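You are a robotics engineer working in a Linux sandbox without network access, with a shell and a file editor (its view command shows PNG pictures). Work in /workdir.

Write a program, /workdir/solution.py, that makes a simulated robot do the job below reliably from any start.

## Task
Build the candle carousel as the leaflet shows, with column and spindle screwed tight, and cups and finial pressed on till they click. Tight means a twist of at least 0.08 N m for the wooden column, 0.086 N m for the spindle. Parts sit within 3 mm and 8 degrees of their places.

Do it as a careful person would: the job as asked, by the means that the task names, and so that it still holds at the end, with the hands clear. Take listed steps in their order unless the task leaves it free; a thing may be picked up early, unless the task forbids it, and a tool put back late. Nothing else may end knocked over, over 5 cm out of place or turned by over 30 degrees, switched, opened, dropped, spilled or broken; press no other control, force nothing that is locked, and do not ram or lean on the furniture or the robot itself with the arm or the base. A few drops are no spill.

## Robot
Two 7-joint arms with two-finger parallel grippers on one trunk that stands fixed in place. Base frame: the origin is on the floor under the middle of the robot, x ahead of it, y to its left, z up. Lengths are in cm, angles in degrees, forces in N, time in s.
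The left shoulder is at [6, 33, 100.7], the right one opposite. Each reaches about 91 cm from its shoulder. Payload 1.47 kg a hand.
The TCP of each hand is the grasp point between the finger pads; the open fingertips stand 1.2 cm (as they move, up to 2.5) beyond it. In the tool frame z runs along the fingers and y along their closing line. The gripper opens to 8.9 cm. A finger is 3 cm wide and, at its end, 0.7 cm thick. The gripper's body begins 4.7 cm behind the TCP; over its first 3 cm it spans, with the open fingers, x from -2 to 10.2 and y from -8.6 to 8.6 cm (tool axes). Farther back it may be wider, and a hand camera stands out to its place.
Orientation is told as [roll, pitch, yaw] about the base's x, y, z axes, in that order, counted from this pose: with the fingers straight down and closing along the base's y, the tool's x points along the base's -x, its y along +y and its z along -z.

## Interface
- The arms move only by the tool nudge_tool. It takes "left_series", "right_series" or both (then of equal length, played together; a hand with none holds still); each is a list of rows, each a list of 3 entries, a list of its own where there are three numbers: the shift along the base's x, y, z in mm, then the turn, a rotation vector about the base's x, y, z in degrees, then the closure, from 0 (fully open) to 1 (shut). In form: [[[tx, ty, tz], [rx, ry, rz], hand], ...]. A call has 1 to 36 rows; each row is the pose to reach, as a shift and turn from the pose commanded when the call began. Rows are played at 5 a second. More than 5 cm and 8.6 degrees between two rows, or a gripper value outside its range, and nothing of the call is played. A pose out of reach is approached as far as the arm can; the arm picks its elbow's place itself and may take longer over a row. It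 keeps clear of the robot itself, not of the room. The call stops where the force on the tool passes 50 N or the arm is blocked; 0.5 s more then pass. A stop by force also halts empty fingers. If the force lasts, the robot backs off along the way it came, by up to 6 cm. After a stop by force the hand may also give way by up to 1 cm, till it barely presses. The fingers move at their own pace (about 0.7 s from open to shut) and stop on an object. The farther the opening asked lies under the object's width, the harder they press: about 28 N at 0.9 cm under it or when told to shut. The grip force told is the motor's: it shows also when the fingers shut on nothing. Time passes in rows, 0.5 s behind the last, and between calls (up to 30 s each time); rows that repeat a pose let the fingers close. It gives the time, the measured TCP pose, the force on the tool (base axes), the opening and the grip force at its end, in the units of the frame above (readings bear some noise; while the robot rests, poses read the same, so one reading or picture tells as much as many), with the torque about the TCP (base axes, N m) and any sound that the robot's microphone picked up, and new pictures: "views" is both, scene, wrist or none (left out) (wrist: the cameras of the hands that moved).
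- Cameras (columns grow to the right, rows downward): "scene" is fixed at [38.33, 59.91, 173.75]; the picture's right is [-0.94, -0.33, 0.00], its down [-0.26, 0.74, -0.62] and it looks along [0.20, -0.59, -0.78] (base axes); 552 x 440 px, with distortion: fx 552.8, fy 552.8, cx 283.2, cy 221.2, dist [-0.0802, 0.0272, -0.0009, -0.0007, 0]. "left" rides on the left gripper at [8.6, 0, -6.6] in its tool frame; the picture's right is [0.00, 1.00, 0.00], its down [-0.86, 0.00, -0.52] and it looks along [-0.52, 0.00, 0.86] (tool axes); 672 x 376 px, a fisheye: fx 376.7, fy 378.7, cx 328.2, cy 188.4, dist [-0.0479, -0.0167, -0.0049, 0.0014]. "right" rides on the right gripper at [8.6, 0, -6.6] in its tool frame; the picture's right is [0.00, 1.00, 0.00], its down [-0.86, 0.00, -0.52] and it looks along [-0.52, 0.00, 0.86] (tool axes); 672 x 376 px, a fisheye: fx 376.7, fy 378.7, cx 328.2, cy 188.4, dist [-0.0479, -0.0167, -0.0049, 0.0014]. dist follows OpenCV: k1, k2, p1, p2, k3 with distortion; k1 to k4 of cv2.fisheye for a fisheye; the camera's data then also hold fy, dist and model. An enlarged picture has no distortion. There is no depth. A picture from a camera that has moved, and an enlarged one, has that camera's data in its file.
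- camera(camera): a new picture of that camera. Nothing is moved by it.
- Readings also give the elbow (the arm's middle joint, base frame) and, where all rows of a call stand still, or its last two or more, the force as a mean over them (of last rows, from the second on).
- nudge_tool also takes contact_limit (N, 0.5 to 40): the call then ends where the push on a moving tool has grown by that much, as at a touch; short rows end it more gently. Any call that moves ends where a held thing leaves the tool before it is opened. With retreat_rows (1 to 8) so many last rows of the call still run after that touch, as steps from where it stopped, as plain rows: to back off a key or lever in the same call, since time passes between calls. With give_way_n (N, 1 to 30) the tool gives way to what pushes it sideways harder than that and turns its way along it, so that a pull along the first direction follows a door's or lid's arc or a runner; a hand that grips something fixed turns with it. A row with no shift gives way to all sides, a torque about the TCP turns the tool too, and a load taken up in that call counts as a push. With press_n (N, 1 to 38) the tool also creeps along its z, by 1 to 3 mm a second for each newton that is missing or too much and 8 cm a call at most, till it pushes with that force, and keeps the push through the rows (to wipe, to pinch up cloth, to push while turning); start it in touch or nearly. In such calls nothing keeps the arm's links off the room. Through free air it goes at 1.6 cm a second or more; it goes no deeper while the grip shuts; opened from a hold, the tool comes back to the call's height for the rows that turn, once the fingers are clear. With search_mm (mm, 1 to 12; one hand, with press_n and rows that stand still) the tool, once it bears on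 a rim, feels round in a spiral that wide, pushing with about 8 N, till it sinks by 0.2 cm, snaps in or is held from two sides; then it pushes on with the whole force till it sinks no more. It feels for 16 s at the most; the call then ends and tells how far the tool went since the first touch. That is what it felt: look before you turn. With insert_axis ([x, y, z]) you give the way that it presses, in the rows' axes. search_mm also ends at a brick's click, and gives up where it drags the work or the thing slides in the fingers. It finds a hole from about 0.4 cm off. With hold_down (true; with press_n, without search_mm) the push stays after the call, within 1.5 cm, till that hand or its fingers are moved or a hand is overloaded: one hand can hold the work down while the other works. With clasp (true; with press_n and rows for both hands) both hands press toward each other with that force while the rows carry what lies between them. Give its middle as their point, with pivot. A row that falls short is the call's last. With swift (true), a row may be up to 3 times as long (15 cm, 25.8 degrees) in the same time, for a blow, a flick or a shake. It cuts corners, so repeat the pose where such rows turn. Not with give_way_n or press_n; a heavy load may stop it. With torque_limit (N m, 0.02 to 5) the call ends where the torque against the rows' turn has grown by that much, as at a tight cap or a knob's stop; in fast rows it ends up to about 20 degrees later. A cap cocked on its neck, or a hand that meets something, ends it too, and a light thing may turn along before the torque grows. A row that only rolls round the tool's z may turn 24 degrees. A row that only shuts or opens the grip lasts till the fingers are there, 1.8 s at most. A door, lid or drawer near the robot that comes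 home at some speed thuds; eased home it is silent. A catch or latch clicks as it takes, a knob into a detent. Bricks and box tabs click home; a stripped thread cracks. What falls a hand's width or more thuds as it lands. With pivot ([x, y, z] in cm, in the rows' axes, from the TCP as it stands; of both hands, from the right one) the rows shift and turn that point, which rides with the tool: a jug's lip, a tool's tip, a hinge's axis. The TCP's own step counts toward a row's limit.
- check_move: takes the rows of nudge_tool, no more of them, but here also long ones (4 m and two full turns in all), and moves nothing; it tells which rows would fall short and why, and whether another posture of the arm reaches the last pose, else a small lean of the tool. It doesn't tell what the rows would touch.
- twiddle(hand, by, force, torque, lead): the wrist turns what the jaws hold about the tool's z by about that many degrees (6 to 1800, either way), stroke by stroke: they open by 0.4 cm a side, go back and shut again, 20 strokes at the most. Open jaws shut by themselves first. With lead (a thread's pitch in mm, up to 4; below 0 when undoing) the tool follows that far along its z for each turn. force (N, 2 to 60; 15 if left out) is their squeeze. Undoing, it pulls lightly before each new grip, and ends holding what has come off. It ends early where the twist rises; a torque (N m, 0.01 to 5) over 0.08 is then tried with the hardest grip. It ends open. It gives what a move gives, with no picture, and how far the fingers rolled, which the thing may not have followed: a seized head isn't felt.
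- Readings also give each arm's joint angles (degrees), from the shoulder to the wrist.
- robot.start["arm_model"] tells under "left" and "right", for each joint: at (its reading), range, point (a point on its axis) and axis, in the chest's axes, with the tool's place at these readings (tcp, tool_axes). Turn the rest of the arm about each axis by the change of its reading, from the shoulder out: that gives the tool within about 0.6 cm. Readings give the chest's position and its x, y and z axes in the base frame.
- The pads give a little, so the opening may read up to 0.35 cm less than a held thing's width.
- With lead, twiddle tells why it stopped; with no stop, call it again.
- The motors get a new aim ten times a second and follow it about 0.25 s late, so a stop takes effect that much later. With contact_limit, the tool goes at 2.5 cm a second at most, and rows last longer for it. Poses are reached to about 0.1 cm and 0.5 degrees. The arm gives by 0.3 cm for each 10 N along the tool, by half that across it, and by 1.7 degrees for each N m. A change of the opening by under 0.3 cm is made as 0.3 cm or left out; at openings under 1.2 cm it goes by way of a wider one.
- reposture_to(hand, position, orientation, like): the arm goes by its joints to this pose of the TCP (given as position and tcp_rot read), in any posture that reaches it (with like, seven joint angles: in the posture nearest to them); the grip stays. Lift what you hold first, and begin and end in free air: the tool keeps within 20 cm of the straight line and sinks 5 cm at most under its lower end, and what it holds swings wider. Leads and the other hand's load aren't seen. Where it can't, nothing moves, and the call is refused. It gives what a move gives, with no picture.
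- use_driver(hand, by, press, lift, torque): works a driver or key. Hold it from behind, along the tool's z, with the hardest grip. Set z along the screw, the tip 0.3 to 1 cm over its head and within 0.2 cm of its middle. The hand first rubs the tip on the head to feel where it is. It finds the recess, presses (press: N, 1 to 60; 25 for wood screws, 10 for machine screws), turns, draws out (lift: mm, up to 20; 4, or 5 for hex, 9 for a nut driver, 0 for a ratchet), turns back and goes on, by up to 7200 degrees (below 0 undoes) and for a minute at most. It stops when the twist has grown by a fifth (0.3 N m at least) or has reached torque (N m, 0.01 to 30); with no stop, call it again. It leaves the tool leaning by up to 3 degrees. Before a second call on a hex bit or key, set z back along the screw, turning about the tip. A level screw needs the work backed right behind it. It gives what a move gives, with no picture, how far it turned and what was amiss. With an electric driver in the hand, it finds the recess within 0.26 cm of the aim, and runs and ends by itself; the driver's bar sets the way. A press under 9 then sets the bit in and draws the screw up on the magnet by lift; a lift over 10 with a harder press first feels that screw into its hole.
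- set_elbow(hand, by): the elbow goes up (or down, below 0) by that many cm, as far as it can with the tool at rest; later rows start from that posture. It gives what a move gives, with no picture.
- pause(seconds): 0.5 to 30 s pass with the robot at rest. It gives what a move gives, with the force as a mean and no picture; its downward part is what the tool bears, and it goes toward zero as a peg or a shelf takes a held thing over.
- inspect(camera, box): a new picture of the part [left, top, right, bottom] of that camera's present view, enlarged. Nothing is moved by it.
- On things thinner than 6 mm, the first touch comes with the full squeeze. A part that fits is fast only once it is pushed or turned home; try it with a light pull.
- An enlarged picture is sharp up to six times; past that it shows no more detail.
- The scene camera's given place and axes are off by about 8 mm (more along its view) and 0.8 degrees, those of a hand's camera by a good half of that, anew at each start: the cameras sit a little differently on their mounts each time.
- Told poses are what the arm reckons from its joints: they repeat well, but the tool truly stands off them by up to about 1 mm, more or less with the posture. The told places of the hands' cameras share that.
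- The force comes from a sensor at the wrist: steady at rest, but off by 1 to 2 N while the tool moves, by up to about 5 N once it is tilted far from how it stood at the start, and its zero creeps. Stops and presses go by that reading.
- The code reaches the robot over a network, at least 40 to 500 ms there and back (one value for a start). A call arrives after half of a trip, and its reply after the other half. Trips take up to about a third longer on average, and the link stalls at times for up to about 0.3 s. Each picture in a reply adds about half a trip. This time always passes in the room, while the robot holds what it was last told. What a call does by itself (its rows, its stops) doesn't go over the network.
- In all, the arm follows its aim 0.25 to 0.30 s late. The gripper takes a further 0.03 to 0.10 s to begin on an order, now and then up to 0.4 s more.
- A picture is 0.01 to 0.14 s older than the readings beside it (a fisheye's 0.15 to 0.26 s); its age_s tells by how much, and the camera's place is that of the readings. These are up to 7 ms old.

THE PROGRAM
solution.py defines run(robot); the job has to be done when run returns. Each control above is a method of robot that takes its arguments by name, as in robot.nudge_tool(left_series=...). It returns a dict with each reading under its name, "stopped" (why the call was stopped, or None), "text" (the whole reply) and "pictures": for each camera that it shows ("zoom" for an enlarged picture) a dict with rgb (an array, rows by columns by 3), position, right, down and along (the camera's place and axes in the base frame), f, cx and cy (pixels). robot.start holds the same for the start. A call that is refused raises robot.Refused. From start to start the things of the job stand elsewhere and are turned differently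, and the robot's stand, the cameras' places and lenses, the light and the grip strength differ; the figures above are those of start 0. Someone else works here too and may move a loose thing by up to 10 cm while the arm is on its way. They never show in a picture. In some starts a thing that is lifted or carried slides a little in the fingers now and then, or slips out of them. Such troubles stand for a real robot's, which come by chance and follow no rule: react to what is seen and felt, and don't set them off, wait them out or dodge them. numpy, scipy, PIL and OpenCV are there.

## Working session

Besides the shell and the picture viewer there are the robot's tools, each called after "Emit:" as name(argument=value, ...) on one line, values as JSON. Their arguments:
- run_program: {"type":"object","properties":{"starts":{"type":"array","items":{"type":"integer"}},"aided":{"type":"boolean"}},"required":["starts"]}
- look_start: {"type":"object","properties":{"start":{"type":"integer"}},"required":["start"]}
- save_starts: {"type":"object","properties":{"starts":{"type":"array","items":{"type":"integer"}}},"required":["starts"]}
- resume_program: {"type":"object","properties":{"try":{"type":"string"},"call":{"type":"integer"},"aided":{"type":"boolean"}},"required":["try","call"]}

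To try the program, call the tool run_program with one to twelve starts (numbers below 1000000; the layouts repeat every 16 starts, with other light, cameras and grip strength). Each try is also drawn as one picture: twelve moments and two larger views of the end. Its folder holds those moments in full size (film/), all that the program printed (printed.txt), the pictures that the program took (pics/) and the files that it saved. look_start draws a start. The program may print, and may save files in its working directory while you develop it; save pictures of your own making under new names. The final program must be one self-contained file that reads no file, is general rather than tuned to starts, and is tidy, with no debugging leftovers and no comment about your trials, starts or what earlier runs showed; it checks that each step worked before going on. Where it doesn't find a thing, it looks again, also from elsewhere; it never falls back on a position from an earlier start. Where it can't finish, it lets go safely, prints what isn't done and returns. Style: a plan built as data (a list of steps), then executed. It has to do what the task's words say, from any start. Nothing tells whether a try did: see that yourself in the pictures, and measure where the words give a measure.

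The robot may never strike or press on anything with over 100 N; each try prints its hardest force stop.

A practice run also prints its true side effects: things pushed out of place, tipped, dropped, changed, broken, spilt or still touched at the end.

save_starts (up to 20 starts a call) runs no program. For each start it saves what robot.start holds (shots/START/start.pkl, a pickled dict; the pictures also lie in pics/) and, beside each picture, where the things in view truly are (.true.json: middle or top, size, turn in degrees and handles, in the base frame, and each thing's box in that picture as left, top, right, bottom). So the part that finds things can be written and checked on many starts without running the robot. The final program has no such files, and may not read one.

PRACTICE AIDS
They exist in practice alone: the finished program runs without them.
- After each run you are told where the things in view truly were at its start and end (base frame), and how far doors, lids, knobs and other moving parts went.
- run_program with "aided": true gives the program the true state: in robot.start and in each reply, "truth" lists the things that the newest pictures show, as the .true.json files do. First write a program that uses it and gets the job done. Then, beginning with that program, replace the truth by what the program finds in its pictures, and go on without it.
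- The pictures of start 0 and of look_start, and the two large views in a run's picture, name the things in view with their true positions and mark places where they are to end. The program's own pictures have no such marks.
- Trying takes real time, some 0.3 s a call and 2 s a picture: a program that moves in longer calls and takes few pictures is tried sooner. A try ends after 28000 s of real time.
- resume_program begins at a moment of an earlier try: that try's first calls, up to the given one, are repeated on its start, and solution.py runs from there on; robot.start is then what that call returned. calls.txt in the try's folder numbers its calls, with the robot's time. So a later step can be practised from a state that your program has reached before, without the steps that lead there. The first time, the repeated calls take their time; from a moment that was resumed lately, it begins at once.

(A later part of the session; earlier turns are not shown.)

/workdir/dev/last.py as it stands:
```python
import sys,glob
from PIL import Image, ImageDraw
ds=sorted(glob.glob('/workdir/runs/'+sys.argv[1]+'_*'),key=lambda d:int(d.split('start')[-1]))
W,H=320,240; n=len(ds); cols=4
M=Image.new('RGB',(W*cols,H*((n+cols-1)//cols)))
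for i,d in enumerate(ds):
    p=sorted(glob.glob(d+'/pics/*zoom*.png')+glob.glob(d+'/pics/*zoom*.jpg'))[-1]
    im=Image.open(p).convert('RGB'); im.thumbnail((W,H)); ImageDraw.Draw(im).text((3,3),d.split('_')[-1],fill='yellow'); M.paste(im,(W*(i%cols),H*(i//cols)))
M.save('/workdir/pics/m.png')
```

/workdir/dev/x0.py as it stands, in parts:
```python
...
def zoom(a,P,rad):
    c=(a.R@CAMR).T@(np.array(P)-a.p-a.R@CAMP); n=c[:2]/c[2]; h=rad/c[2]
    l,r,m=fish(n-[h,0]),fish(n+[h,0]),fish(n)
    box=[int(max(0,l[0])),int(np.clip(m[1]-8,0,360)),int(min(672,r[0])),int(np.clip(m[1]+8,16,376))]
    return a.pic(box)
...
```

View /workdir/pics/m.png

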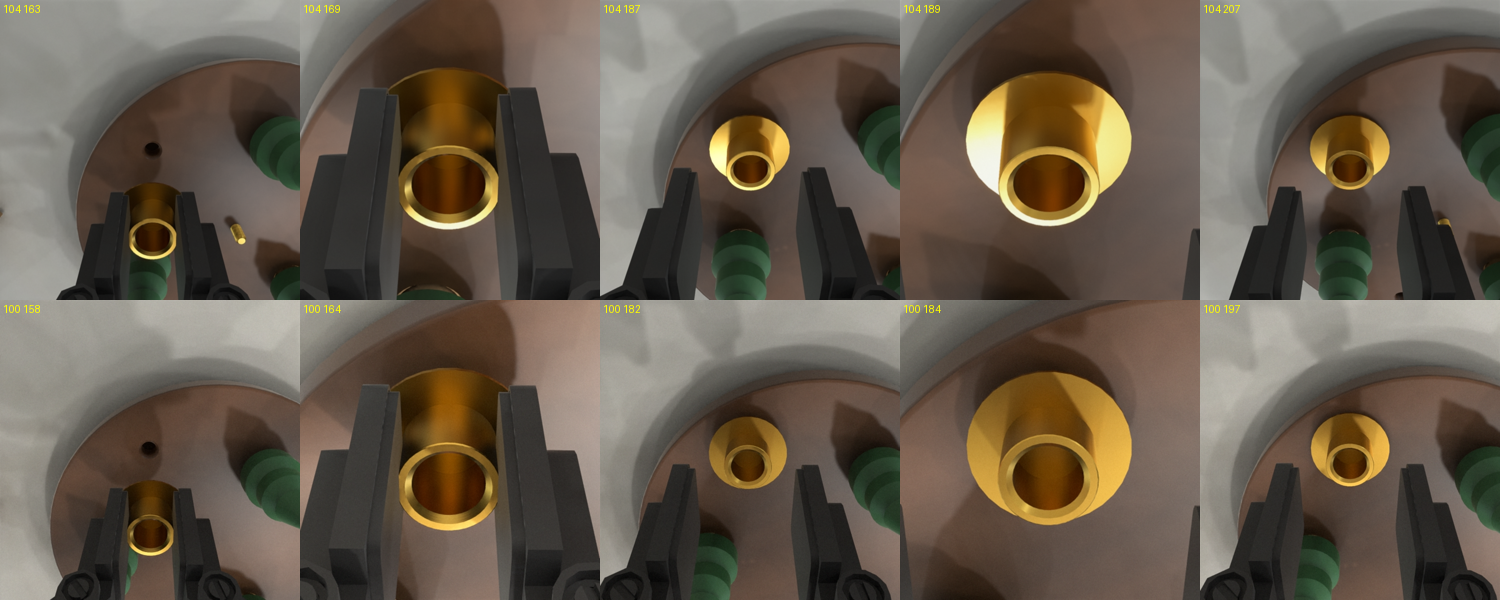

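Emit:
run_program(starts=[106,107,108,109,110,111,5018,7019,9020,11021,13022,15023], aided=false)

```text
start 106: the program ran to its end; ended at 1280 s after 461 calls; force stops 0; side effects: none; picture: runs/033_start106/film.png
truly, at the start (base frame, cm): carousel base middle [65.8, -8.1, 75.6], turned -112.0 degrees; slim candle middle [73.9, 9.2, 78.4], turned -108.0 degrees; wooden tree middle [58.1, 8.2, 77.2], turned -74.0 degrees; slim candle middle [75.4, 14.0, 78.4], turned -108.0 degrees; wooden tree middle [58.2, 13.9, 77.2], turned -89.0 degrees; slim candle middle [76.9, 18.8, 78.4], turned -108.0 degrees; wooden tree middle [54.9, 20.6, 77.2], turned -72.0 degrees; scalloped disc middle [78.0, -38.1, 74.4], turned -52.0 degrees; vane hub middle [76.9, -27.2, 75.7], turned -74.0 degrees; vane middle [56.9, -41.1, 76.6], turned -88.0 degrees; vane middle [62.4, -40.9, 76.6], turned -88.0 degrees; vane middle [67.9, -40.8, 76.6], turned -88.0 degrees; vane middle [56.6, -29.5, 76.6], turned 92.0 degrees; vane middle [62.1, -29.3, 76.6], turned 92.0 degrees; vane middle [67.6, -29.2, 76.6], turned 92.0 degrees; candle cup middle [68.7, 10.8, 76.6], turned -108.0 degrees
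truly, at the end (base frame, cm): carousel base middle [60.1, -3.1, 75.6], turned -91.0 degrees; slim candle middle [67.1, -3.2, 80.1], turned 163.0 degrees; wooden tree middle [62.8, -8.0, 78.4], turned -29.0 degrees; slim candle middle [56.7, 3.0, 80.1], turned -120.0 degrees; wooden tree middle [54.5, -3.1, 78.4], turned -75.0 degrees; slim candle middle [56.6, -9.1, 80.1], turned -101.0 degrees; wooden tree middle [62.9, 1.7, 78.4], turned -87.0 degrees; scalloped disc middle [60.1, -3.1, 84.5], turned 20.0 degrees; vane hub middle [60.1, -3.1, 97.6], turned -45.0 degrees; vane middle [53.0, -5.0, 97.5], turned -165.0 degrees; vane middle [58.1, -10.2, 97.5], turned -105.0 degrees; vane middle [65.2, -8.4, 97.5], turned -45.0 degrees; vane middle [54.9, 2.1, 97.5], turned 135.0 degrees; vane middle [62.0, 4.0, 97.5], turned 75.0 degrees; vane middle [67.2, -1.3, 97.5], turned 15.0 degrees; candle cup middle [67.1, -3.2, 76.4], turned 178.0 degrees
base within reach: the base is not where it was
cup 1: the cup is not fast yet
The carousel is built.

start 107: the program ran to its end; ended at 1293 s after 463 calls; force stops 0; side effects: none; picture: runs/033_start107/film.png
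truly, at the start (base frame, cm): carousel base middle [65.8, -8.1, 75.6], turned -98.0 degrees; slim candle middle [77.4, 8.7, 78.4], turned -75.0 degrees; wooden tree middle [54.4, 7.1, 77.2], turned -87.0 degrees; slim candle middle [76.1, 13.5, 78.4], turned -75.0 degrees; wooden tree middle [54.6, 16.5, 77.2], turned -77.0 degrees; slim candle middle [74.8, 18.4, 78.4], turned -75.0 degrees; wooden tree middle [60.2, 16.5, 77.2], turned -100.0 degrees; scalloped disc middle [79.1, -41.6, 74.4], turned -94.0 degrees; vane hub middle [77.0, -25.6, 75.7], turned -75.0 degrees; vane middle [57.6, -42.8, 76.6], turned -80.0 degrees; vane middle [63.0, -41.9, 76.6], turned -80.0 degrees; vane middle [68.4, -41.0, 76.6], turned -80.0 degrees; vane middle [55.6, -31.4, 76.6], turned 100.0 degrees; vane middle [61.0, -30.5, 76.6], turned 100.0 degrees; vane middle [66.5, -29.5, 76.6], turned 100.0 degrees; candle cup middle [72.1, 7.3, 76.6], turned -75.0 degrees
truly, at the end (base frame, cm): carousel base middle [60.4, -2.8, 75.6], turned -77.0 degrees; slim candle middle [67.3, -1.2, 80.1], turned -137.0 degrees; wooden tree middle [62.1, 2.5, 78.4], turned -60.0 degrees; slim candle middle [55.6, 2.4, 80.1], turned -76.0 degrees; wooden tree middle [55.0, -4.0, 78.4], turned -94.0 degrees; slim candle middle [58.3, -9.5, 80.1], turned 88.0 degrees; wooden tree middle [64.2, -6.9, 78.4], turned -118.0 degrees; scalloped disc middle [60.4, -2.8, 84.5], turned -14.0 degrees; vane hub middle [60.4, -2.8, 97.6], turned -43.0 degrees; vane middle [53.4, -5.0, 97.5], turned -163.0 degrees; vane middle [58.8, -10.0, 97.5], turned -103.0 degrees; vane middle [65.8, -7.8, 97.5], turned -43.0 degrees; vane middle [55.0, 2.2, 97.5], turned 137.0 degrees; vane middle [62.0,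 4.4, 97.5], turned 77.0 degrees; vane middle [67.4, -0.7, 97.5], turned 17.0 degrees; candle cup middle [67.2, -1.2, 76.4], turned -93.0 degrees
cup 2: the cup has slipped out of the left hand
The carousel is built.

start 108: the program ran to its end; ended at 1285 s after 446 calls; force stops 0; side effects: none; picture: runs/033_start108/film.png
truly, at the start (base frame, cm): carousel base middle [70.2, -8.3, 75.6], turned -71.0 degrees; slim candle middle [73.0, 10.5, 78.4], turned -107.0 degrees; wooden tree middle [60.0, 8.7, 77.2], turned -89.0 degrees; slim candle middle [74.4, 15.3, 78.4], turned -107.0 degrees; wooden tree middle [61.6, 14.0, 77.2], turned -99.0 degrees; slim candle middle [75.8, 20.1, 78.4], turned -107.0 degrees; wooden tree middle [58.2, 24.7, 77.2], turned -79.0 degrees; scalloped disc middle [76.4, -39.7, 74.4], turned -110.0 degrees; vane hub middle [76.6, -26.8, 75.7], turned -80.0 degrees; vane middle [53.8, -41.9, 76.6], turned -91.0 degrees; vane middle [59.3, -42.0, 76.6], turned -91.0 degrees; vane middle [64.8, -42.1, 76.6], turned -91.0 degrees; vane middle [54.0, -30.3, 76.6], turned 89.0 degrees; vane middle [59.5, -30.4, 76.6], turned 89.0 degrees; vane middle [65.0, -30.5, 76.6], turned 89.0 degrees; candle cup middle [67.8, 12.1, 76.6], turned -107.0 degrees
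truly, at the end (base frame, cm): carousel base middle [59.6, -3.1, 75.6], turned -68.0 degrees; slim candle middle [66.1, -0.6, 80.1], turned -173.0 degrees; wooden tree middle [54.4, -5.2, 78.4], turned -52.0 degrees; slim candle middle [54.0, 1.3, 80.1], turned -97.0 degrees; wooden tree middle [63.9, -6.6, 78.4], turned -122.0 degrees; slim candle middle [58.5, -10.0, 80.1], turned -52.0 degrees; wooden tree middle [60.4, 2.4, 78.4], turned -103.0 degrees; scalloped disc middle [59.5, -3.1, 84.5], turned -47.0 degrees; vane hub middle [59.6, -3.2, 97.6], turned -58.0 degrees; vane middle [52.2, -3.4, 97.5], turned -178.0 degrees; vane middle [56.1, -9.6, 97.5], turned -118.0 degrees; vane middle [63.4, -9.4, 97.5], turned -58.0 degrees; vane middle [55.7, 3.1, 97.5], turned 122.0 degrees; vane middle [63.0, 3.3, 97.5], turned 62.0 degrees; vane middle [66.9, -3.0, 97.5], turned 2.0 degrees; candle cup middle [66.1, -0.6, 76.4], turned 172.0 degrees
The carousel is built.

start 109: the program ran to its end; ended at 1195 s after 457 calls; force stops 0; side effects: none; picture: runs/033_start109/film.png
truly, at the start (base frame, cm): carousel base middle [71.0, -9.5, 75.6], turned -90.0 degrees; slim candle middle [72.1, 9.3, 78.4], turned -92.0 degrees; wooden tree middle [54.7, -4.6, 77.2], turned -70.0 degrees; slim candle middle [72.4, 14.3, 78.4], turned -92.0 degrees; wooden tree middle [58.7, 7.4, 77.2], turned -93.0 degrees; slim candle middle [72.6, 19.3, 78.4], turned -92.0 degrees; wooden tree middle [60.9, 13.7, 77.2], turned -98.0 degrees; scalloped disc middle [78.7, -36.7, 74.4], turned -93.0 degrees; vane hub middle [78.0, -26.4, 75.7], turned -85.0 degrees; vane middle [55.2, -42.1, 76.6], turned -90.0 degrees; vane middle [60.7, -42.1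, 76.6], turned -90.0 degrees; vane middle [66.2, -42.0, 76.6], turned -90.0 degrees; vane middle [55.2, -30.5, 76.6], turned 90.0 degrees; vane middle [60.7, -30.5, 76.6], turned 90.0 degrees; vane middle [66.2, -30.4, 76.6], turned 90.0 degrees; candle cup middle [66.8, 9.5, 76.6], turned -92.0 degrees
truly, at the end (base frame, cm): carousel base middle [60.3, -4.0, 75.6], turned -75.0 degrees; slim candle middle [67.1, -2.2, 80.1], turned -167.0 degrees; wooden tree middle [64.2, -8.0, 78.4], turned -101.0 degrees; slim candle middle [55.4, 1.0, 80.1], turned -90.0 degrees; wooden tree middle [61.7, 1.4, 78.4], turned -92.0 degrees; slim candle middle [58.4, -10.7, 80.1], turned -59.0 degrees; wooden tree middle [54.9, -5.4, 78.4], turned -124.0 degrees; scalloped disc middle [60.3, -4.0, 84.5], turned -101.0 degrees; vane hub middle [60.3, -4.0, 97.6], turned -64.0 degrees; vane middle [52.9, -3.5, 97.5], turned 176.0 degrees; vane middle [56.1, -10.1, 97.5], turned -124.0 degrees; vane middle [63.5, -10.6, 97.5], turned -64.0 degrees; vane middle [57.1, 2.6, 97.5], turned 116.0 degrees; vane middle [64.4, 2.1, 97.5], turned 56.0 degrees; vane middle [67.6, -4.5, 97.5], turned -4.0 degrees; candle cup middle [67.0, -2.2, 76.4], turned 179.0 degrees
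base within reach: the base is not where it was
The carousel is built.

start 110: the program ran to its end; ended at 1145 s after 455 calls; force stops 0; side effects: none; picture: runs/033_start110/film.png
truly, at the start (base frame, cm): carousel base middle [69.5, -5.2, 75.6], turned -91.0 degrees; slim candle middle [72.8, 11.5, 78.4], turned -101.0 degrees; wooden tree middle [56.0, 3.9, 77.2], turned -73.0 degrees; slim candle middle [73.7, 16.4, 78.4], turned -101.0 degrees; wooden tree middle [55.9, 17.8, 77.2], turned -102.0 degrees; slim candle middle [74.6, 21.3, 78.4], turned -101.0 degrees; wooden tree middle [56.3, 23.3, 77.2], turned -120.0 degrees; scalloped disc middle [76.0, -39.9, 74.4], turned -86.0 degrees; vane hub middle [77.3, -27.2, 75.7], turned -75.0 degrees; vane middle [56.9, -34.1, 76.6], turned -88.0 degrees; vane middle [62.4, -34.0, 76.6], turned -88.0 degrees; vane middle [67.9, -33.8, 76.6], turned -88.0 degrees; vane middle [56.6, -22.5, 76.6], turned 92.0 degrees; vane middle [62.1, -22.4, 76.6], turned 92.0 degrees; vane middle [67.6, -22.2, 76.6], turned 92.0 degrees; candle cup middle [67.5, 12.5, 76.6], turned -101.0 degrees
truly, at the end (base frame, cm): carousel base middle [60.1, -2.5, 75.6], turned -73.0 degrees; slim candle middle [66.8, -0.4, 80.1], turned 139.0 degrees; wooden tree middle [54.8, -4.2, 78.4], turned -71.0 degrees; slim candle middle [55.0, 2.3, 80.1], turned -102.0 degrees; wooden tree middle [61.3, 2.9, 78.4], turned -70.0 degrees; slim candle middle [58.6, -9.3, 80.1], turned -43.0 degrees; wooden tree middle [64.2, -6.3, 78.4], turned -148.0 degrees; scalloped disc middle [60.2, -2.6, 84.5], turned -15.0 degrees; vane hub middle [60.1, -2.5, 97.6], turned -45.0 degrees; vane middle [53.0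, -4.4, 97.5], turned -165.0 degrees; vane middle [58.2, -9.6, 97.5], turned -105.0 degrees; vane middle [65.2, -7.8, 97.5], turned -45.0 degrees; vane middle [55.0, 2.7, 97.5], turned 135.0 degrees; vane middle [62.1, 4.5, 97.5], turned 75.0 degrees; vane middle [67.2, -0.7, 97.5], turned 15.0 degrees; candle cup middle [66.8, -0.4, 76.4], turned -178.0 degrees
The carousel is built.

start 111: the program ran to its end; ended at 1166 s after 457 calls; force stops 0; side effects: none; picture: runs/033_start111/film.png
truly, at the start (base frame, cm): carousel base middle [70.2, -8.5, 75.6], turned -101.0 degrees; slim candle middle [77.4, 10.5, 78.4], turned -78.0 degrees; wooden tree middle [62.8, 8.3, 77.2], turned -91.0 degrees; slim candle middle [76.4, 15.4, 78.4], turned -78.0 degrees; wooden tree middle [53.3, 15.7, 77.2], turned -82.0 degrees; slim candle middle [75.3, 20.3, 78.4], turned -78.0 degrees; wooden tree middle [57.9, 24.7, 77.2], turned -78.0 degrees; scalloped disc middle [76.5, -41.6, 74.4], turned -80.0 degrees; vane hub middle [77.7, -27.4, 75.7], turned -69.0 degrees; vane middle [56.3, -43.2, 76.6], turned -94.0 degrees; vane middle [61.8, -43.6, 76.6], turned -94.0 degrees; vane middle [67.3, -44.0, 76.6], turned -94.0 degrees; vane middle [57.2, -31.6, 76.6], turned 86.0 degrees; vane middle [62.6, -32.0, 76.6], turned 86.0 degrees; vane middle [68.1, -32.4, 76.6], turned 86.0 degrees; candle cup middle [72.1, 9.4, 76.6], turned -78.0 degrees
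truly, at the end (base frame, cm): carousel base middle [60.3, -3.5, 75.6], turned -84.0 degrees; slim candle middle [67.2, -2.8, 80.1], turned -172.0 degrees; wooden tree middle [62.6, 1.6, 78.4], turned -41.0 degrees; slim candle middle [56.2, 2.1, 80.1], turned -85.0 degrees; wooden tree middle [54.7, -4.1, 78.4], turned -107.0 degrees; slim candle middle [57.4, -9.9, 80.1], turned -20.0 degrees; wooden tree middle [63.5, -8.1, 78.4], turned -99.0 degrees; scalloped disc middle [60.3, -3.5, 84.5], turned -16.0 degrees; vane hub middle [60.2, -3.5, 97.6], turned -49.0 degrees; vane middle [53.0, -4.9, 97.5], turned -169.0 degrees; vane middle [57.9, -10.5, 97.5], turned -109.0 degrees; vane middle [65.1, -9.0, 97.5], turned -49.0 degrees; vane middle [55.4, 2.0, 97.5], turned 131.0 degrees; vane middle [62.6, 3.4, 97.5], turned 71.0 degrees; vane middle [67.5, -2.1, 97.5], turned 11.0 degrees; candle cup middle [67.2, -2.8, 76.4], turned 171.0 degrees
base within reach: the base is not where it was
cup 1: the cup is not fast yet
The carousel is built.

start 5018: the program ran to its end; ended at 1288 s after 436 calls; force stops 0; side effects: none; picture: runs/033_start5018/film.png
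truly, at the start (base frame, cm): carousel base middle [65.8, -8.1, 75.6], turned -112.0 degrees; slim candle middle [73.9, 9.2, 78.4], turned -108.0 degrees; wooden tree middle [58.1, 8.2, 77.2], turned -74.0 degrees; slim candle middle [75.4, 14.0, 78.4], turned -108.0 degrees; wooden tree middle [58.2, 13.9, 77.2], turned -89.0 degrees; slim candle middle [76.9, 18.8, 78.4], turned -108.0 degrees; wooden tree middle [54.9, 20.6, 77.2], turned -72.0 degrees; scalloped disc middle [78.0, -38.1, 74.4], turned -52.0 degrees; vane hub middle [76.9, -27.2, 75.7], turned -74.0 degrees; vane middle [56.9, -41.1, 76.6], turned -88.0 degrees; vane middle [62.4, -40.9, 76.6], turned -88.0 degrees; vane middle [67.9, -40.8, 76.6], turned -88.0 degrees; vane middle [56.6, -29.5, 76.6], turned 92.0 degrees; vane middle [62.1, -29.3, 76.6], turned 92.0 degrees; vane middle [67.6, -29.2, 76.6], turned 92.0 degrees; candle cup middle [68.7, 10.8, 76.6], turned -108.0 degrees
truly, at the end (base frame, cm): carousel base middle [60.1, -3.6, 75.6], turned -93.0 degrees; slim candle middle [67.1, -4.0, 80.1], turned 161.0 degrees; wooden tree middle [62.6, -8.6, 78.4], turned -32.0 degrees; slim candle middle [57.0, 2.5, 80.1], turned -124.0 degrees; wooden tree middle [54.5, -3.3, 78.4], turned -62.0 degrees; slim candle middle [56.2, -9.5, 80.1], turned -108.0 degrees; wooden tree middle [63.1, 1.0, 78.4], turned -91.0 degrees; scalloped disc middle [60.1, -3.6, 84.5], turned 18.0 degrees; vane hub middle [60.1, -3.6, 97.6], turned -46.0 degrees; vane middle [52.9, -5.4, 97.5], turned -166.0 degrees; vane middle [58.1, -10.7, 97.5], turned -106.0 degrees; vane middle [65.2, -8.9, 97.5], turned -46.0 degrees; vane middle [55.0, 1.6, 97.5], turned 134.0 degrees; vane middle [62.1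, 3.4, 97.5], turned 74.0 degrees; vane middle [67.2, -1.9, 97.5], turned 14.0 degrees; candle cup middle [67.1, -4.0, 76.4], turned 177.0 degrees
The carousel is built.

start 7019: the program ran to its end; ended at 1159 s after 447 calls; force stops 0; side effects: none; picture: runs/033_start7019/film.png
truly, at the start (base frame, cm): carousel base middle [65.8, -8.1, 75.6], turned -98.0 degrees; slim candle middle [77.4, 8.7, 78.4], turned -75.0 degrees; wooden tree middle [54.4, 7.1, 77.2], turned -87.0 degrees; slim candle middle [76.1, 13.5, 78.4], turned -75.0 degrees; wooden tree middle [54.6, 16.5, 77.2], turned -77.0 degrees; slim candle middle [74.8, 18.4, 78.4], turned -75.0 degrees; wooden tree middle [60.2, 16.5, 77.2], turned -100.0 degrees; scalloped disc middle [79.1, -41.6, 74.4], turned -94.0 degrees; vane hub middle [77.0, -25.6, 75.7], turned -75.0 degrees; vane middle [57.6, -42.8, 76.6], turned -80.0 degrees; vane middle [63.0, -41.9, 76.6], turned -80.0 degrees; vane middle [68.4, -41.0, 76.6], turned -80.0 degrees; vane middle [55.6, -31.4, 76.6], turned 100.0 degrees; vane middle [61.0, -30.5, 76.6], turned 100.0 degrees; vane middle [66.5, -29.5, 76.6], turned 100.0 degrees; candle cup middle [72.1, 7.3, 76.6], turned -75.0 degrees
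truly, at the end (base frame, cm): carousel base middle [59.3, -3.8, 75.6], turned -83.0 degrees; slim candle middle [66.3, -2.9, 80.1], turned -174.0 degrees; wooden tree middle [53.8, -4.5, 78.4], turned -64.0 degrees; slim candle middle [55.1, 1.8, 80.1], turned -83.0 degrees; wooden tree middle [61.5, 1.4, 78.4], turned -101.0 degrees; slim candle middle [56.7, -10.2, 80.1], turned 71.0 degrees; wooden tree middle [62.7, -8.2, 78.4], turned -122.0 degrees; scalloped disc middle [59.3, -3.8, 84.5], turned -11.0 degrees; vane hub middle [59.3, -3.8, 97.6], turned -53.0 degrees; vane middle [52.0, -4.6, 97.5], turned -173.0 degrees; vane middle [56.5, -10.5, 97.5], turned -113.0 degrees; vane middle [63.8, -9.6, 97.5], turned -53.0 degrees; vane middle [54.9, 2.1, 97.5], turned 127.0 degrees; vane middle [62.2, 3.0, 97.5], turned 67.0 degrees; vane middle [66.6, -2.8, 97.5], turned 7.0 degrees; candle cup middle [66.3, -2.9, 76.4], turned -99.0 degrees
The carousel is built.

start 9020: the program ran to its end; ended at 1231 s after 458 calls; force stops 0; side effects: none; picture: runs/033_start9020/film.png
truly, at the start (base frame, cm): carousel base middle [70.2, -8.3, 75.6], turned -71.0 degrees; slim candle middle [73.0, 10.5, 78.4], turned -107.0 degrees; wooden tree middle [60.0, 8.7, 77.2], turned -89.0 degrees; slim candle middle [74.4, 15.3, 78.4], turned -107.0 degrees; wooden tree middle [61.6, 14.0, 77.2], turned -99.0 degrees; slim candle middle [75.8, 20.1, 78.4], turned -107.0 degrees; wooden tree middle [58.2, 24.7, 77.2], turned -79.0 degrees; scalloped disc middle [76.4, -39.7, 74.4], turned -110.0 degrees; vane hub middle [76.6, -26.8, 75.7], turned -80.0 degrees; vane middle [53.8, -41.9, 76.6], turned -91.0 degrees; vane middle [59.3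, -42.0, 76.6], turned -91.0 degrees; vane middle [64.8, -42.1, 76.6], turned -91.0 degrees; vane middle [54.0, -30.3, 76.6], turned 89.0 degrees; vane middle [59.5, -30.4, 76.6], turned 89.0 degrees; vane middle [65.0, -30.5, 76.6], turned 89.0 degrees; candle cup middle [67.8, 12.1, 76.6], turned -107.0 degrees
truly, at the end (base frame, cm): carousel base middle [59.0, -3.4, 75.6], turned -68.0 degrees; slim candle middle [65.5, -0.8, 80.1], turned 155.0 degrees; wooden tree middle [53.8, -5.5, 78.4], turned -52.0 degrees; slim candle middle [53.4, 0.8, 80.1], turned -158.0 degrees; wooden tree middle [63.5, -6.8, 78.4], turned -121.0 degrees; slim candle middle [58.1, -10.3, 80.1], turned 42.0 degrees; wooden tree middle [59.8, 2.1, 78.4], turned -102.0 degrees; scalloped disc middle [59.0, -3.4, 84.5], turned -42.0 degrees; vane hub middle [59.0, -3.5, 97.6], turned -63.0 degrees; vane middle [51.6, -3.0, 97.5], turned 177.0 degrees; vane middle [54.9, -9.6, 97.5], turned -123.0 degrees; vane middle [62.3, -10.0, 97.5], turned -63.0 degrees; vane middle [55.7, 3.1, 97.5], turned 117.0 degrees; vane middle [63.0, 2.7, 97.5], turned 57.0 degrees; vane middle [66.3, -3.9, 97.5], turned -3.0 degrees; candle cup middle [65.5, -0.8, 76.4], turned 172.0 degrees
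cup 1: the cup has slipped out of the left hand
The carousel is built.

start 11021: the program ran to its end; ended at 1350 s after 458 calls; force stops 0; side effects: none; picture: runs/033_start11021/film.png
truly, at the start (base frame, cm): carousel base middle [71.0, -9.5, 75.6], turned -90.0 degrees; slim candle middle [72.1, 9.3, 78.4], turned -92.0 degrees; wooden tree middle [54.7, -4.6, 77.2], turned -70.0 degrees; slim candle middle [72.4, 14.3, 78.4], turned -92.0 degrees; wooden tree middle [58.7, 7.4, 77.2], turned -93.0 degrees; slim candle middle [72.6, 19.3, 78.4], turned -92.0 degrees; wooden tree middle [60.9, 13.7, 77.2], turned -98.0 degrees; scalloped disc middle [78.7, -36.7, 74.4], turned -93.0 degrees; vane hub middle [78.0, -26.4, 75.7], turned -85.0 degrees; vane middle [55.2, -42.1, 76.6], turned -90.0 degrees; vane middle [60.7, -42.1, 76.6], turned -90.0 degrees; vane middle [66.2, -42.0, 76.6], turned -90.0 degrees; vane middle [55.2, -30.5, 76.6], turned 90.0 degrees; vane middle [60.7, -30.5, 76.6], turned 90.0 degrees; vane middle [66.2, -30.4, 76.6], turned 90.0 degrees; candle cup middle [66.8, 9.5, 76.6], turned -92.0 degrees
truly, at the end (base frame, cm): carousel base middle [59.4, -2.4, 75.6], turned -71.0 degrees; slim candle middle [66.0, 0.0, 80.1], turned 80.0 degrees; wooden tree middle [63.7, -6.0, 78.4], turned -111.0 degrees; slim candle middle [54.1, 2.2, 80.1], turned -85.0 degrees; wooden tree middle [60.5, 3.1, 78.4], turned -88.0 degrees; slim candle middle [58.1, -9.3, 80.1], turned 139.0 degrees; wooden tree middle [54.2, -4.2, 78.4], turned -123.0 degrees; scalloped disc middle [59.4, -2.4, 84.5], turned -107.0 degrees; vane hub middle [59.4, -2.4, 97.6], turned -58.0 degrees; vane middle [52.1, -2.7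, 97.5], turned -178.0 degrees; vane middle [56.0, -8.9, 97.5], turned -118.0 degrees; vane middle [63.3, -8.6, 97.5], turned -58.0 degrees; vane middle [55.5, 3.8, 97.5], turned 122.0 degrees; vane middle [62.8, 4.1, 97.5], turned 62.0 degrees; vane middle [66.8, -2.1, 97.5], turned 2.0 degrees; candle cup middle [66.0, -0.1, 76.4], turned -177.0 degrees
base within reach: the base is not where it was
The carousel is built.

start 13022: the program ran to its end; ended at 1194 s after 460 calls; force stops 0; side effects: none; picture: runs/033_start13022/film.png
truly, at the start (base frame, cm): carousel base middle [69.5, -5.2, 75.6], turned -91.0 degrees; slim candle middle [72.8, 11.5, 78.4], turned -101.0 degrees; wooden tree middle [56.0, 3.9, 77.2], turned -73.0 degrees; slim candle middle [73.7, 16.4, 78.4], turned -101.0 degrees; wooden tree middle [55.9, 17.8, 77.2], turned -102.0 degrees; slim candle middle [74.6, 21.3, 78.4], turned -101.0 degrees; wooden tree middle [56.3, 23.3, 77.2], turned -120.0 degrees; scalloped disc middle [76.0, -39.9, 74.4], turned -86.0 degrees; vane hub middle [77.3, -27.2, 75.7], turned -75.0 degrees; vane middle [56.9, -34.1, 76.6], turned -88.0 degrees; vane middle [62.4, -34.0, 76.6], turned -88.0 degrees; vane middle [67.9, -33.8, 76.6], turned -88.0 degrees; vane middle [56.6, -22.5, 76.6], turned 92.0 degrees; vane middle [62.1, -22.4, 76.6], turned 92.0 degrees; vane middle [67.6, -22.2, 76.6], turned 92.0 degrees; candle cup middle [67.5, 12.5, 76.6], turned -101.0 degrees
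truly, at the end (base frame, cm): carousel base middle [59.6, -1.3, 75.6], turned -67.0 degrees; slim candle middle [66.0, 1.4, 80.1], turned -174.0 degrees; wooden tree middle [64.1, -4.7, 78.4], turned -64.0 degrees; slim candle middle [53.9, 2.8, 80.2], turned -94.0 degrees; wooden tree middle [54.4, -3.6, 78.4], turned -122.0 degrees; slim candle middle [58.8, -8.3, 80.1], turned -36.0 degrees; wooden tree middle [60.2, 4.2, 78.4], turned -97.0 degrees; scalloped disc middle [59.6, -1.3, 84.5], turned -15.0 degrees; vane hub middle [59.5, -1.3, 97.6], turned -40.0 degrees; vane middle [52.6, -3.9, 97.5], turned -160.0 degrees; vane middle [58.3, -8.6, 97.5], turned -100.0 degrees; vane middle [65.2, -6.0, 97.5], turned -40.0 degrees; vane middle [53.9, 3.4, 97.5], turned 140.0 degrees; vane middle [60.8, 5.9, 97.5], turned 80.0 degrees; vane middle [66.4, 1.2, 97.5], turned 20.0 degrees; candle cup middle [66.0, 1.4, 76.4], turned -174.0 degrees
base within reach: the base is not where it was
The carousel is built.

start 15023: the program ran to its end; ended at 1291 s after 440 calls; force stops 0; side effects: none; picture: runs/033_start15023/film.png
truly, at the start (base frame, cm): carousel base middle [70.2, -8.5, 75.6], turned -101.0 degrees; slim candle middle [77.4, 10.5, 78.4], turned -78.0 degrees; wooden tree middle [62.8, 8.3, 77.2], turned -91.0 degrees; slim candle middle [76.4, 15.4, 78.4], turned -78.0 degrees; wooden tree middle [53.3, 15.7, 77.2], turned -82.0 degrees; slim candle middle [75.3, 20.3, 78.4], turned -78.0 degrees; wooden tree middle [57.9, 24.7, 77.2], turned -78.0 degrees; scalloped disc middle [76.5, -41.6, 74.4], turned -80.0 degrees; vane hub middle [77.7, -27.4, 75.7], turned -69.0 degrees; vane middle [56.3, -43.2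, 76.6], turned -94.0 degrees; vane middle [61.8, -43.6, 76.6], turned -94.0 degrees; vane middle [67.3, -44.0, 76.6], turned -94.0 degrees; vane middle [57.2, -31.6, 76.6], turned 86.0 degrees; vane middle [62.6, -32.0, 76.6], turned 86.0 degrees; vane middle [68.1, -32.4, 76.6], turned 86.0 degrees; candle cup middle [72.1, 9.4, 76.6], turned -78.0 degrees
truly, at the end (base frame, cm): carousel base middle [61.2, -2.2, 75.6], turned -79.0 degrees; slim candle middle [68.1, -0.9, 80.1], turned -169.0 degrees; wooden tree middle [55.7, -3.2, 78.4], turned -22.0 degrees; slim candle middle [56.8, 3.1, 80.1], turned -76.0 degrees; wooden tree middle [64.8, -6.4, 78.4], turned -103.0 degrees; slim candle middle [58.9, -8.8, 80.1], turned -36.0 degrees; wooden tree middle [63.1, 3.1, 78.4], turned -82.0 degrees; scalloped disc middle [61.2, -2.1, 84.5], turned -12.0 degrees; vane hub middle [61.2, -2.2, 97.6], turned -45.0 degrees; vane middle [54.1, -4.1, 97.5], turned -165.0 degrees; vane middle [59.3, -9.3, 97.5], turned -105.0 degrees; vane middle [66.4, -7.4, 97.5], turned -45.0 degrees; vane middle [56.0, 3.0, 97.5], turned 135.0 degrees; vane middle [63.1, 4.9, 97.5], turned 75.0 degrees; vane middle [68.3, -0.3, 97.5], turned 15.0 degrees; candle cup middle [68.1, -0.9, 76.4], turned 175.0 degrees
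The carousel is built.
```

```bash
cd /workdir && python3 dev/last.py 033; ls pics | head -40; ls runs/003_start0/pics | head -30; cmp solution.py dev/final_032.py
```

```text
all0.png
all1.png
m.png
000_left.json
000_left.png
000_right.json
000_right.png
000_scene.json
000_scene.png
001_zoom.json
001_zoom.png
002_zoom.json
002_zoom.png
003_zoom.json
003_zoom.png
004_zoom.json
004_zoom.png
005_zoom.json
005_zoom.png
006_zoom.json
006_zoom.png
007_zoom.json
007_zoom.png
008_zoom.json
008_zoom.png
009_zoom.json
009_zoom.png
```

View /workdir/pics/m.png

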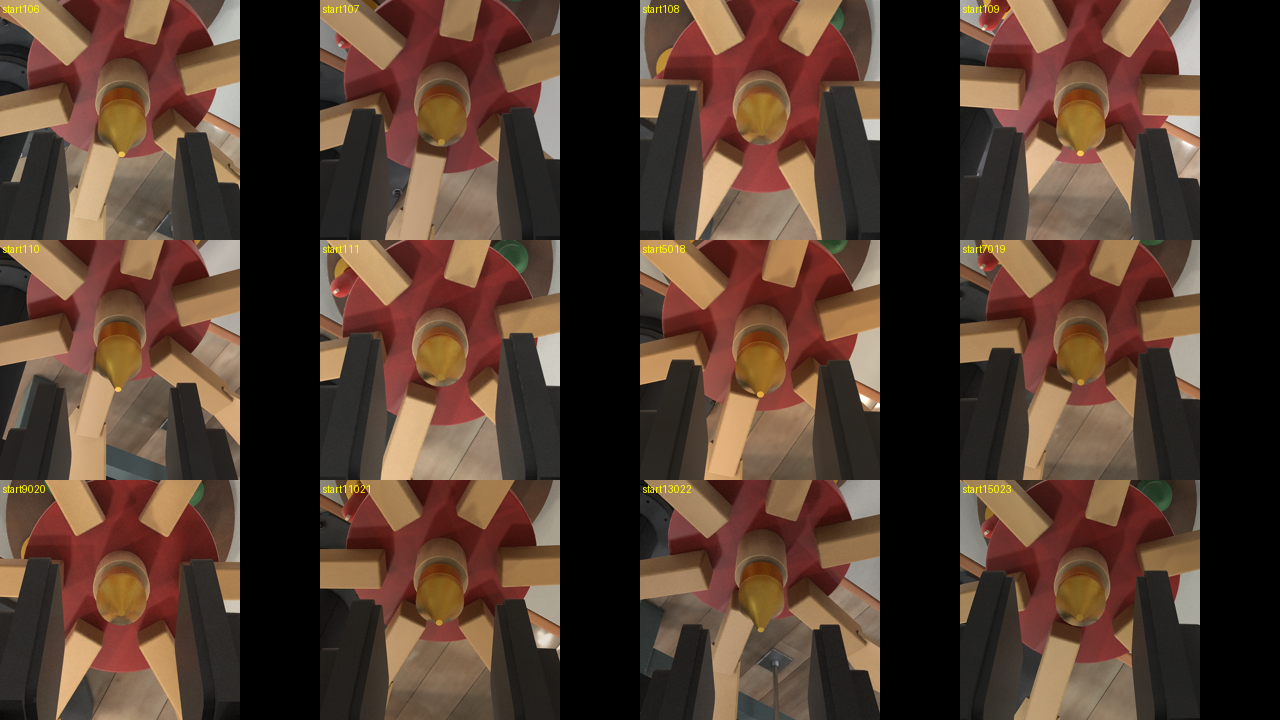

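View /workdir/runs/033_start9020/film.png

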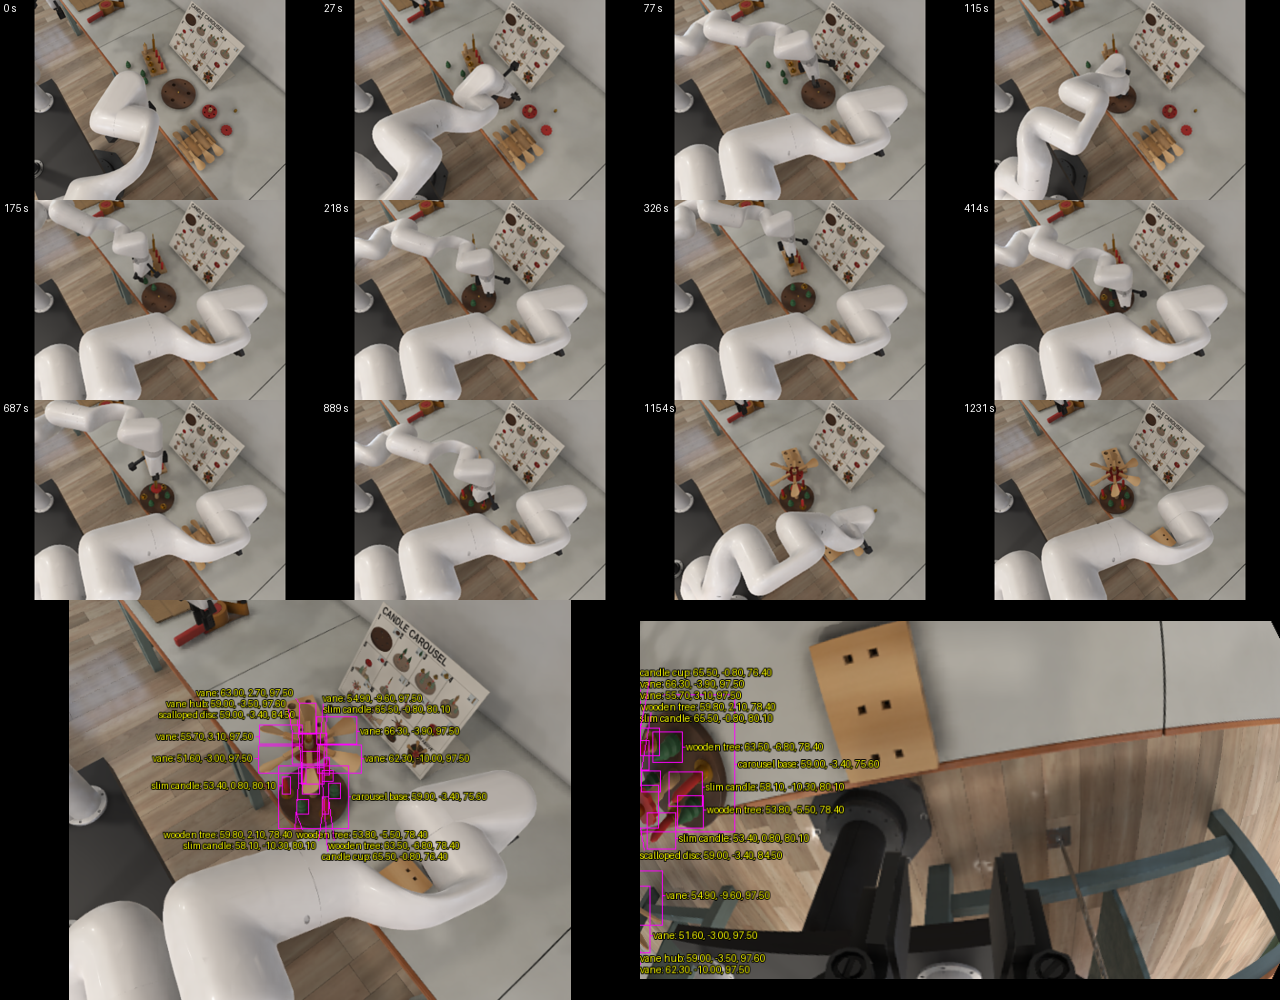

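```bash
cd /workdir && python3 - <<'E'
from PIL import Image
import glob
L=sorted(glob.glob('runs/003_start0/pics/*zoom.png'))[:6]
M=Image.new('RGB',(3*480,2*440))
for i,p in enumerate(L):
    im=Image.open(p).convert('RGB'); im.thumbnail((480,440)); M.paste(im,(480*(i%3),440*(i//3)))
M.save('pics/m.png')
E
cat runs/03[23]_*/printed.txt | sort | uniq -c | sort -rn; grep -n -E "open\(|truth|pickle|#D" solution.py; tail -45 solution.py
```

```text
     22 The carousel is built.
      6 base within reach: the base is not where it was
      2 hub: the hub is not where it was
      2 hub: the hub has slipped out of the right hand
      2 cup 1: the cup is not fast yet
      2 cup 1: the cup does not sit right
      1 finial: the finial did not come between the fingers
      1 cup 3: the cup has slipped out of the left hand
      1 cup 2: the cup has slipped out of the left hand
      1 cup 1: the cup has slipped out of the left hand
@dataclass
class Step:
    name: str
    action: object
    arguments: tuple = ()


def add(count, kind, fasten=None):
    return [Step(kind.name + (f" {k + 1}" if count > 1 else ""), Builder.add, (kind, fasten)) for k in range(count)]


PLAN = [
    Step("arms to their places", Builder.get_ready),
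    Step("find the base", Builder.survey, ("right", [BASE], MIDDLE)),
    Step("right camera", Builder.calibrate, ("right",)),
    Step("find the right side's parts", Builder.survey, ("right", [HOLDER, HUB, DISC, FINIAL], RIGHT_SIDE)),
    Step("left camera", Builder.calibrate, ("left",)),
    Step("find the left side's parts", Builder.survey, ("left", [RACK, TREE], LEFT_SIDE)),
    Step("base within reach", Builder.draw_base_near, (22,)),
    *add(3, TREE),
    Step("base to the work site", Builder.draw_base_near, (0,)),
    *add(3, CUP, Builder.press_home),
    *add(1, COLUMN, Builder.screw_tight),
    *add(1, DISC),
    *add(1, SPINDLE, Builder.screw_tight),
    *add(3, CANDLE),
    *add(1, HUB),
    *add(6, VANE),
    *add(1, FINIAL, Builder.press_on),
    Step("hands clear", Builder.empty_hands),
]


def carry_out(builder, steps):
    """Does the steps in their order as far as they work; the last one, which frees the hands, in any case."""
    undone = list(steps)
    while len(undone) > 1 and builder.do(undone[0]):
        undone.pop(0)
    if builder.do(undone[-1]):
        undone.pop()
    print("Not done: " + ", ".join(step.name for step in undone) if undone else "The carousel is built.")


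def run(robot):
    carry_out(Builder(robot), PLAN)
```

View /workdir/pics/m.png

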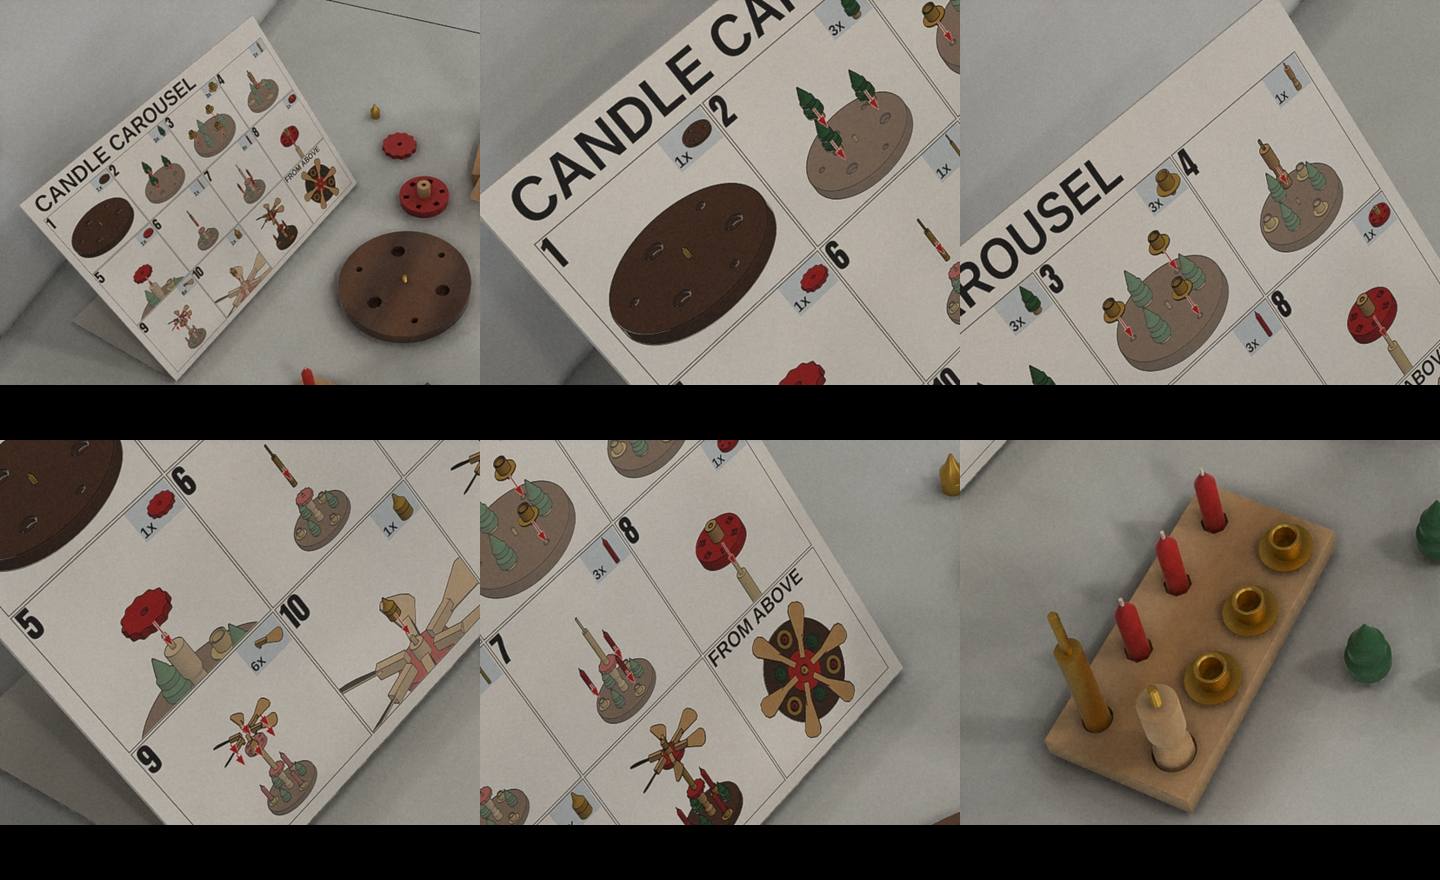

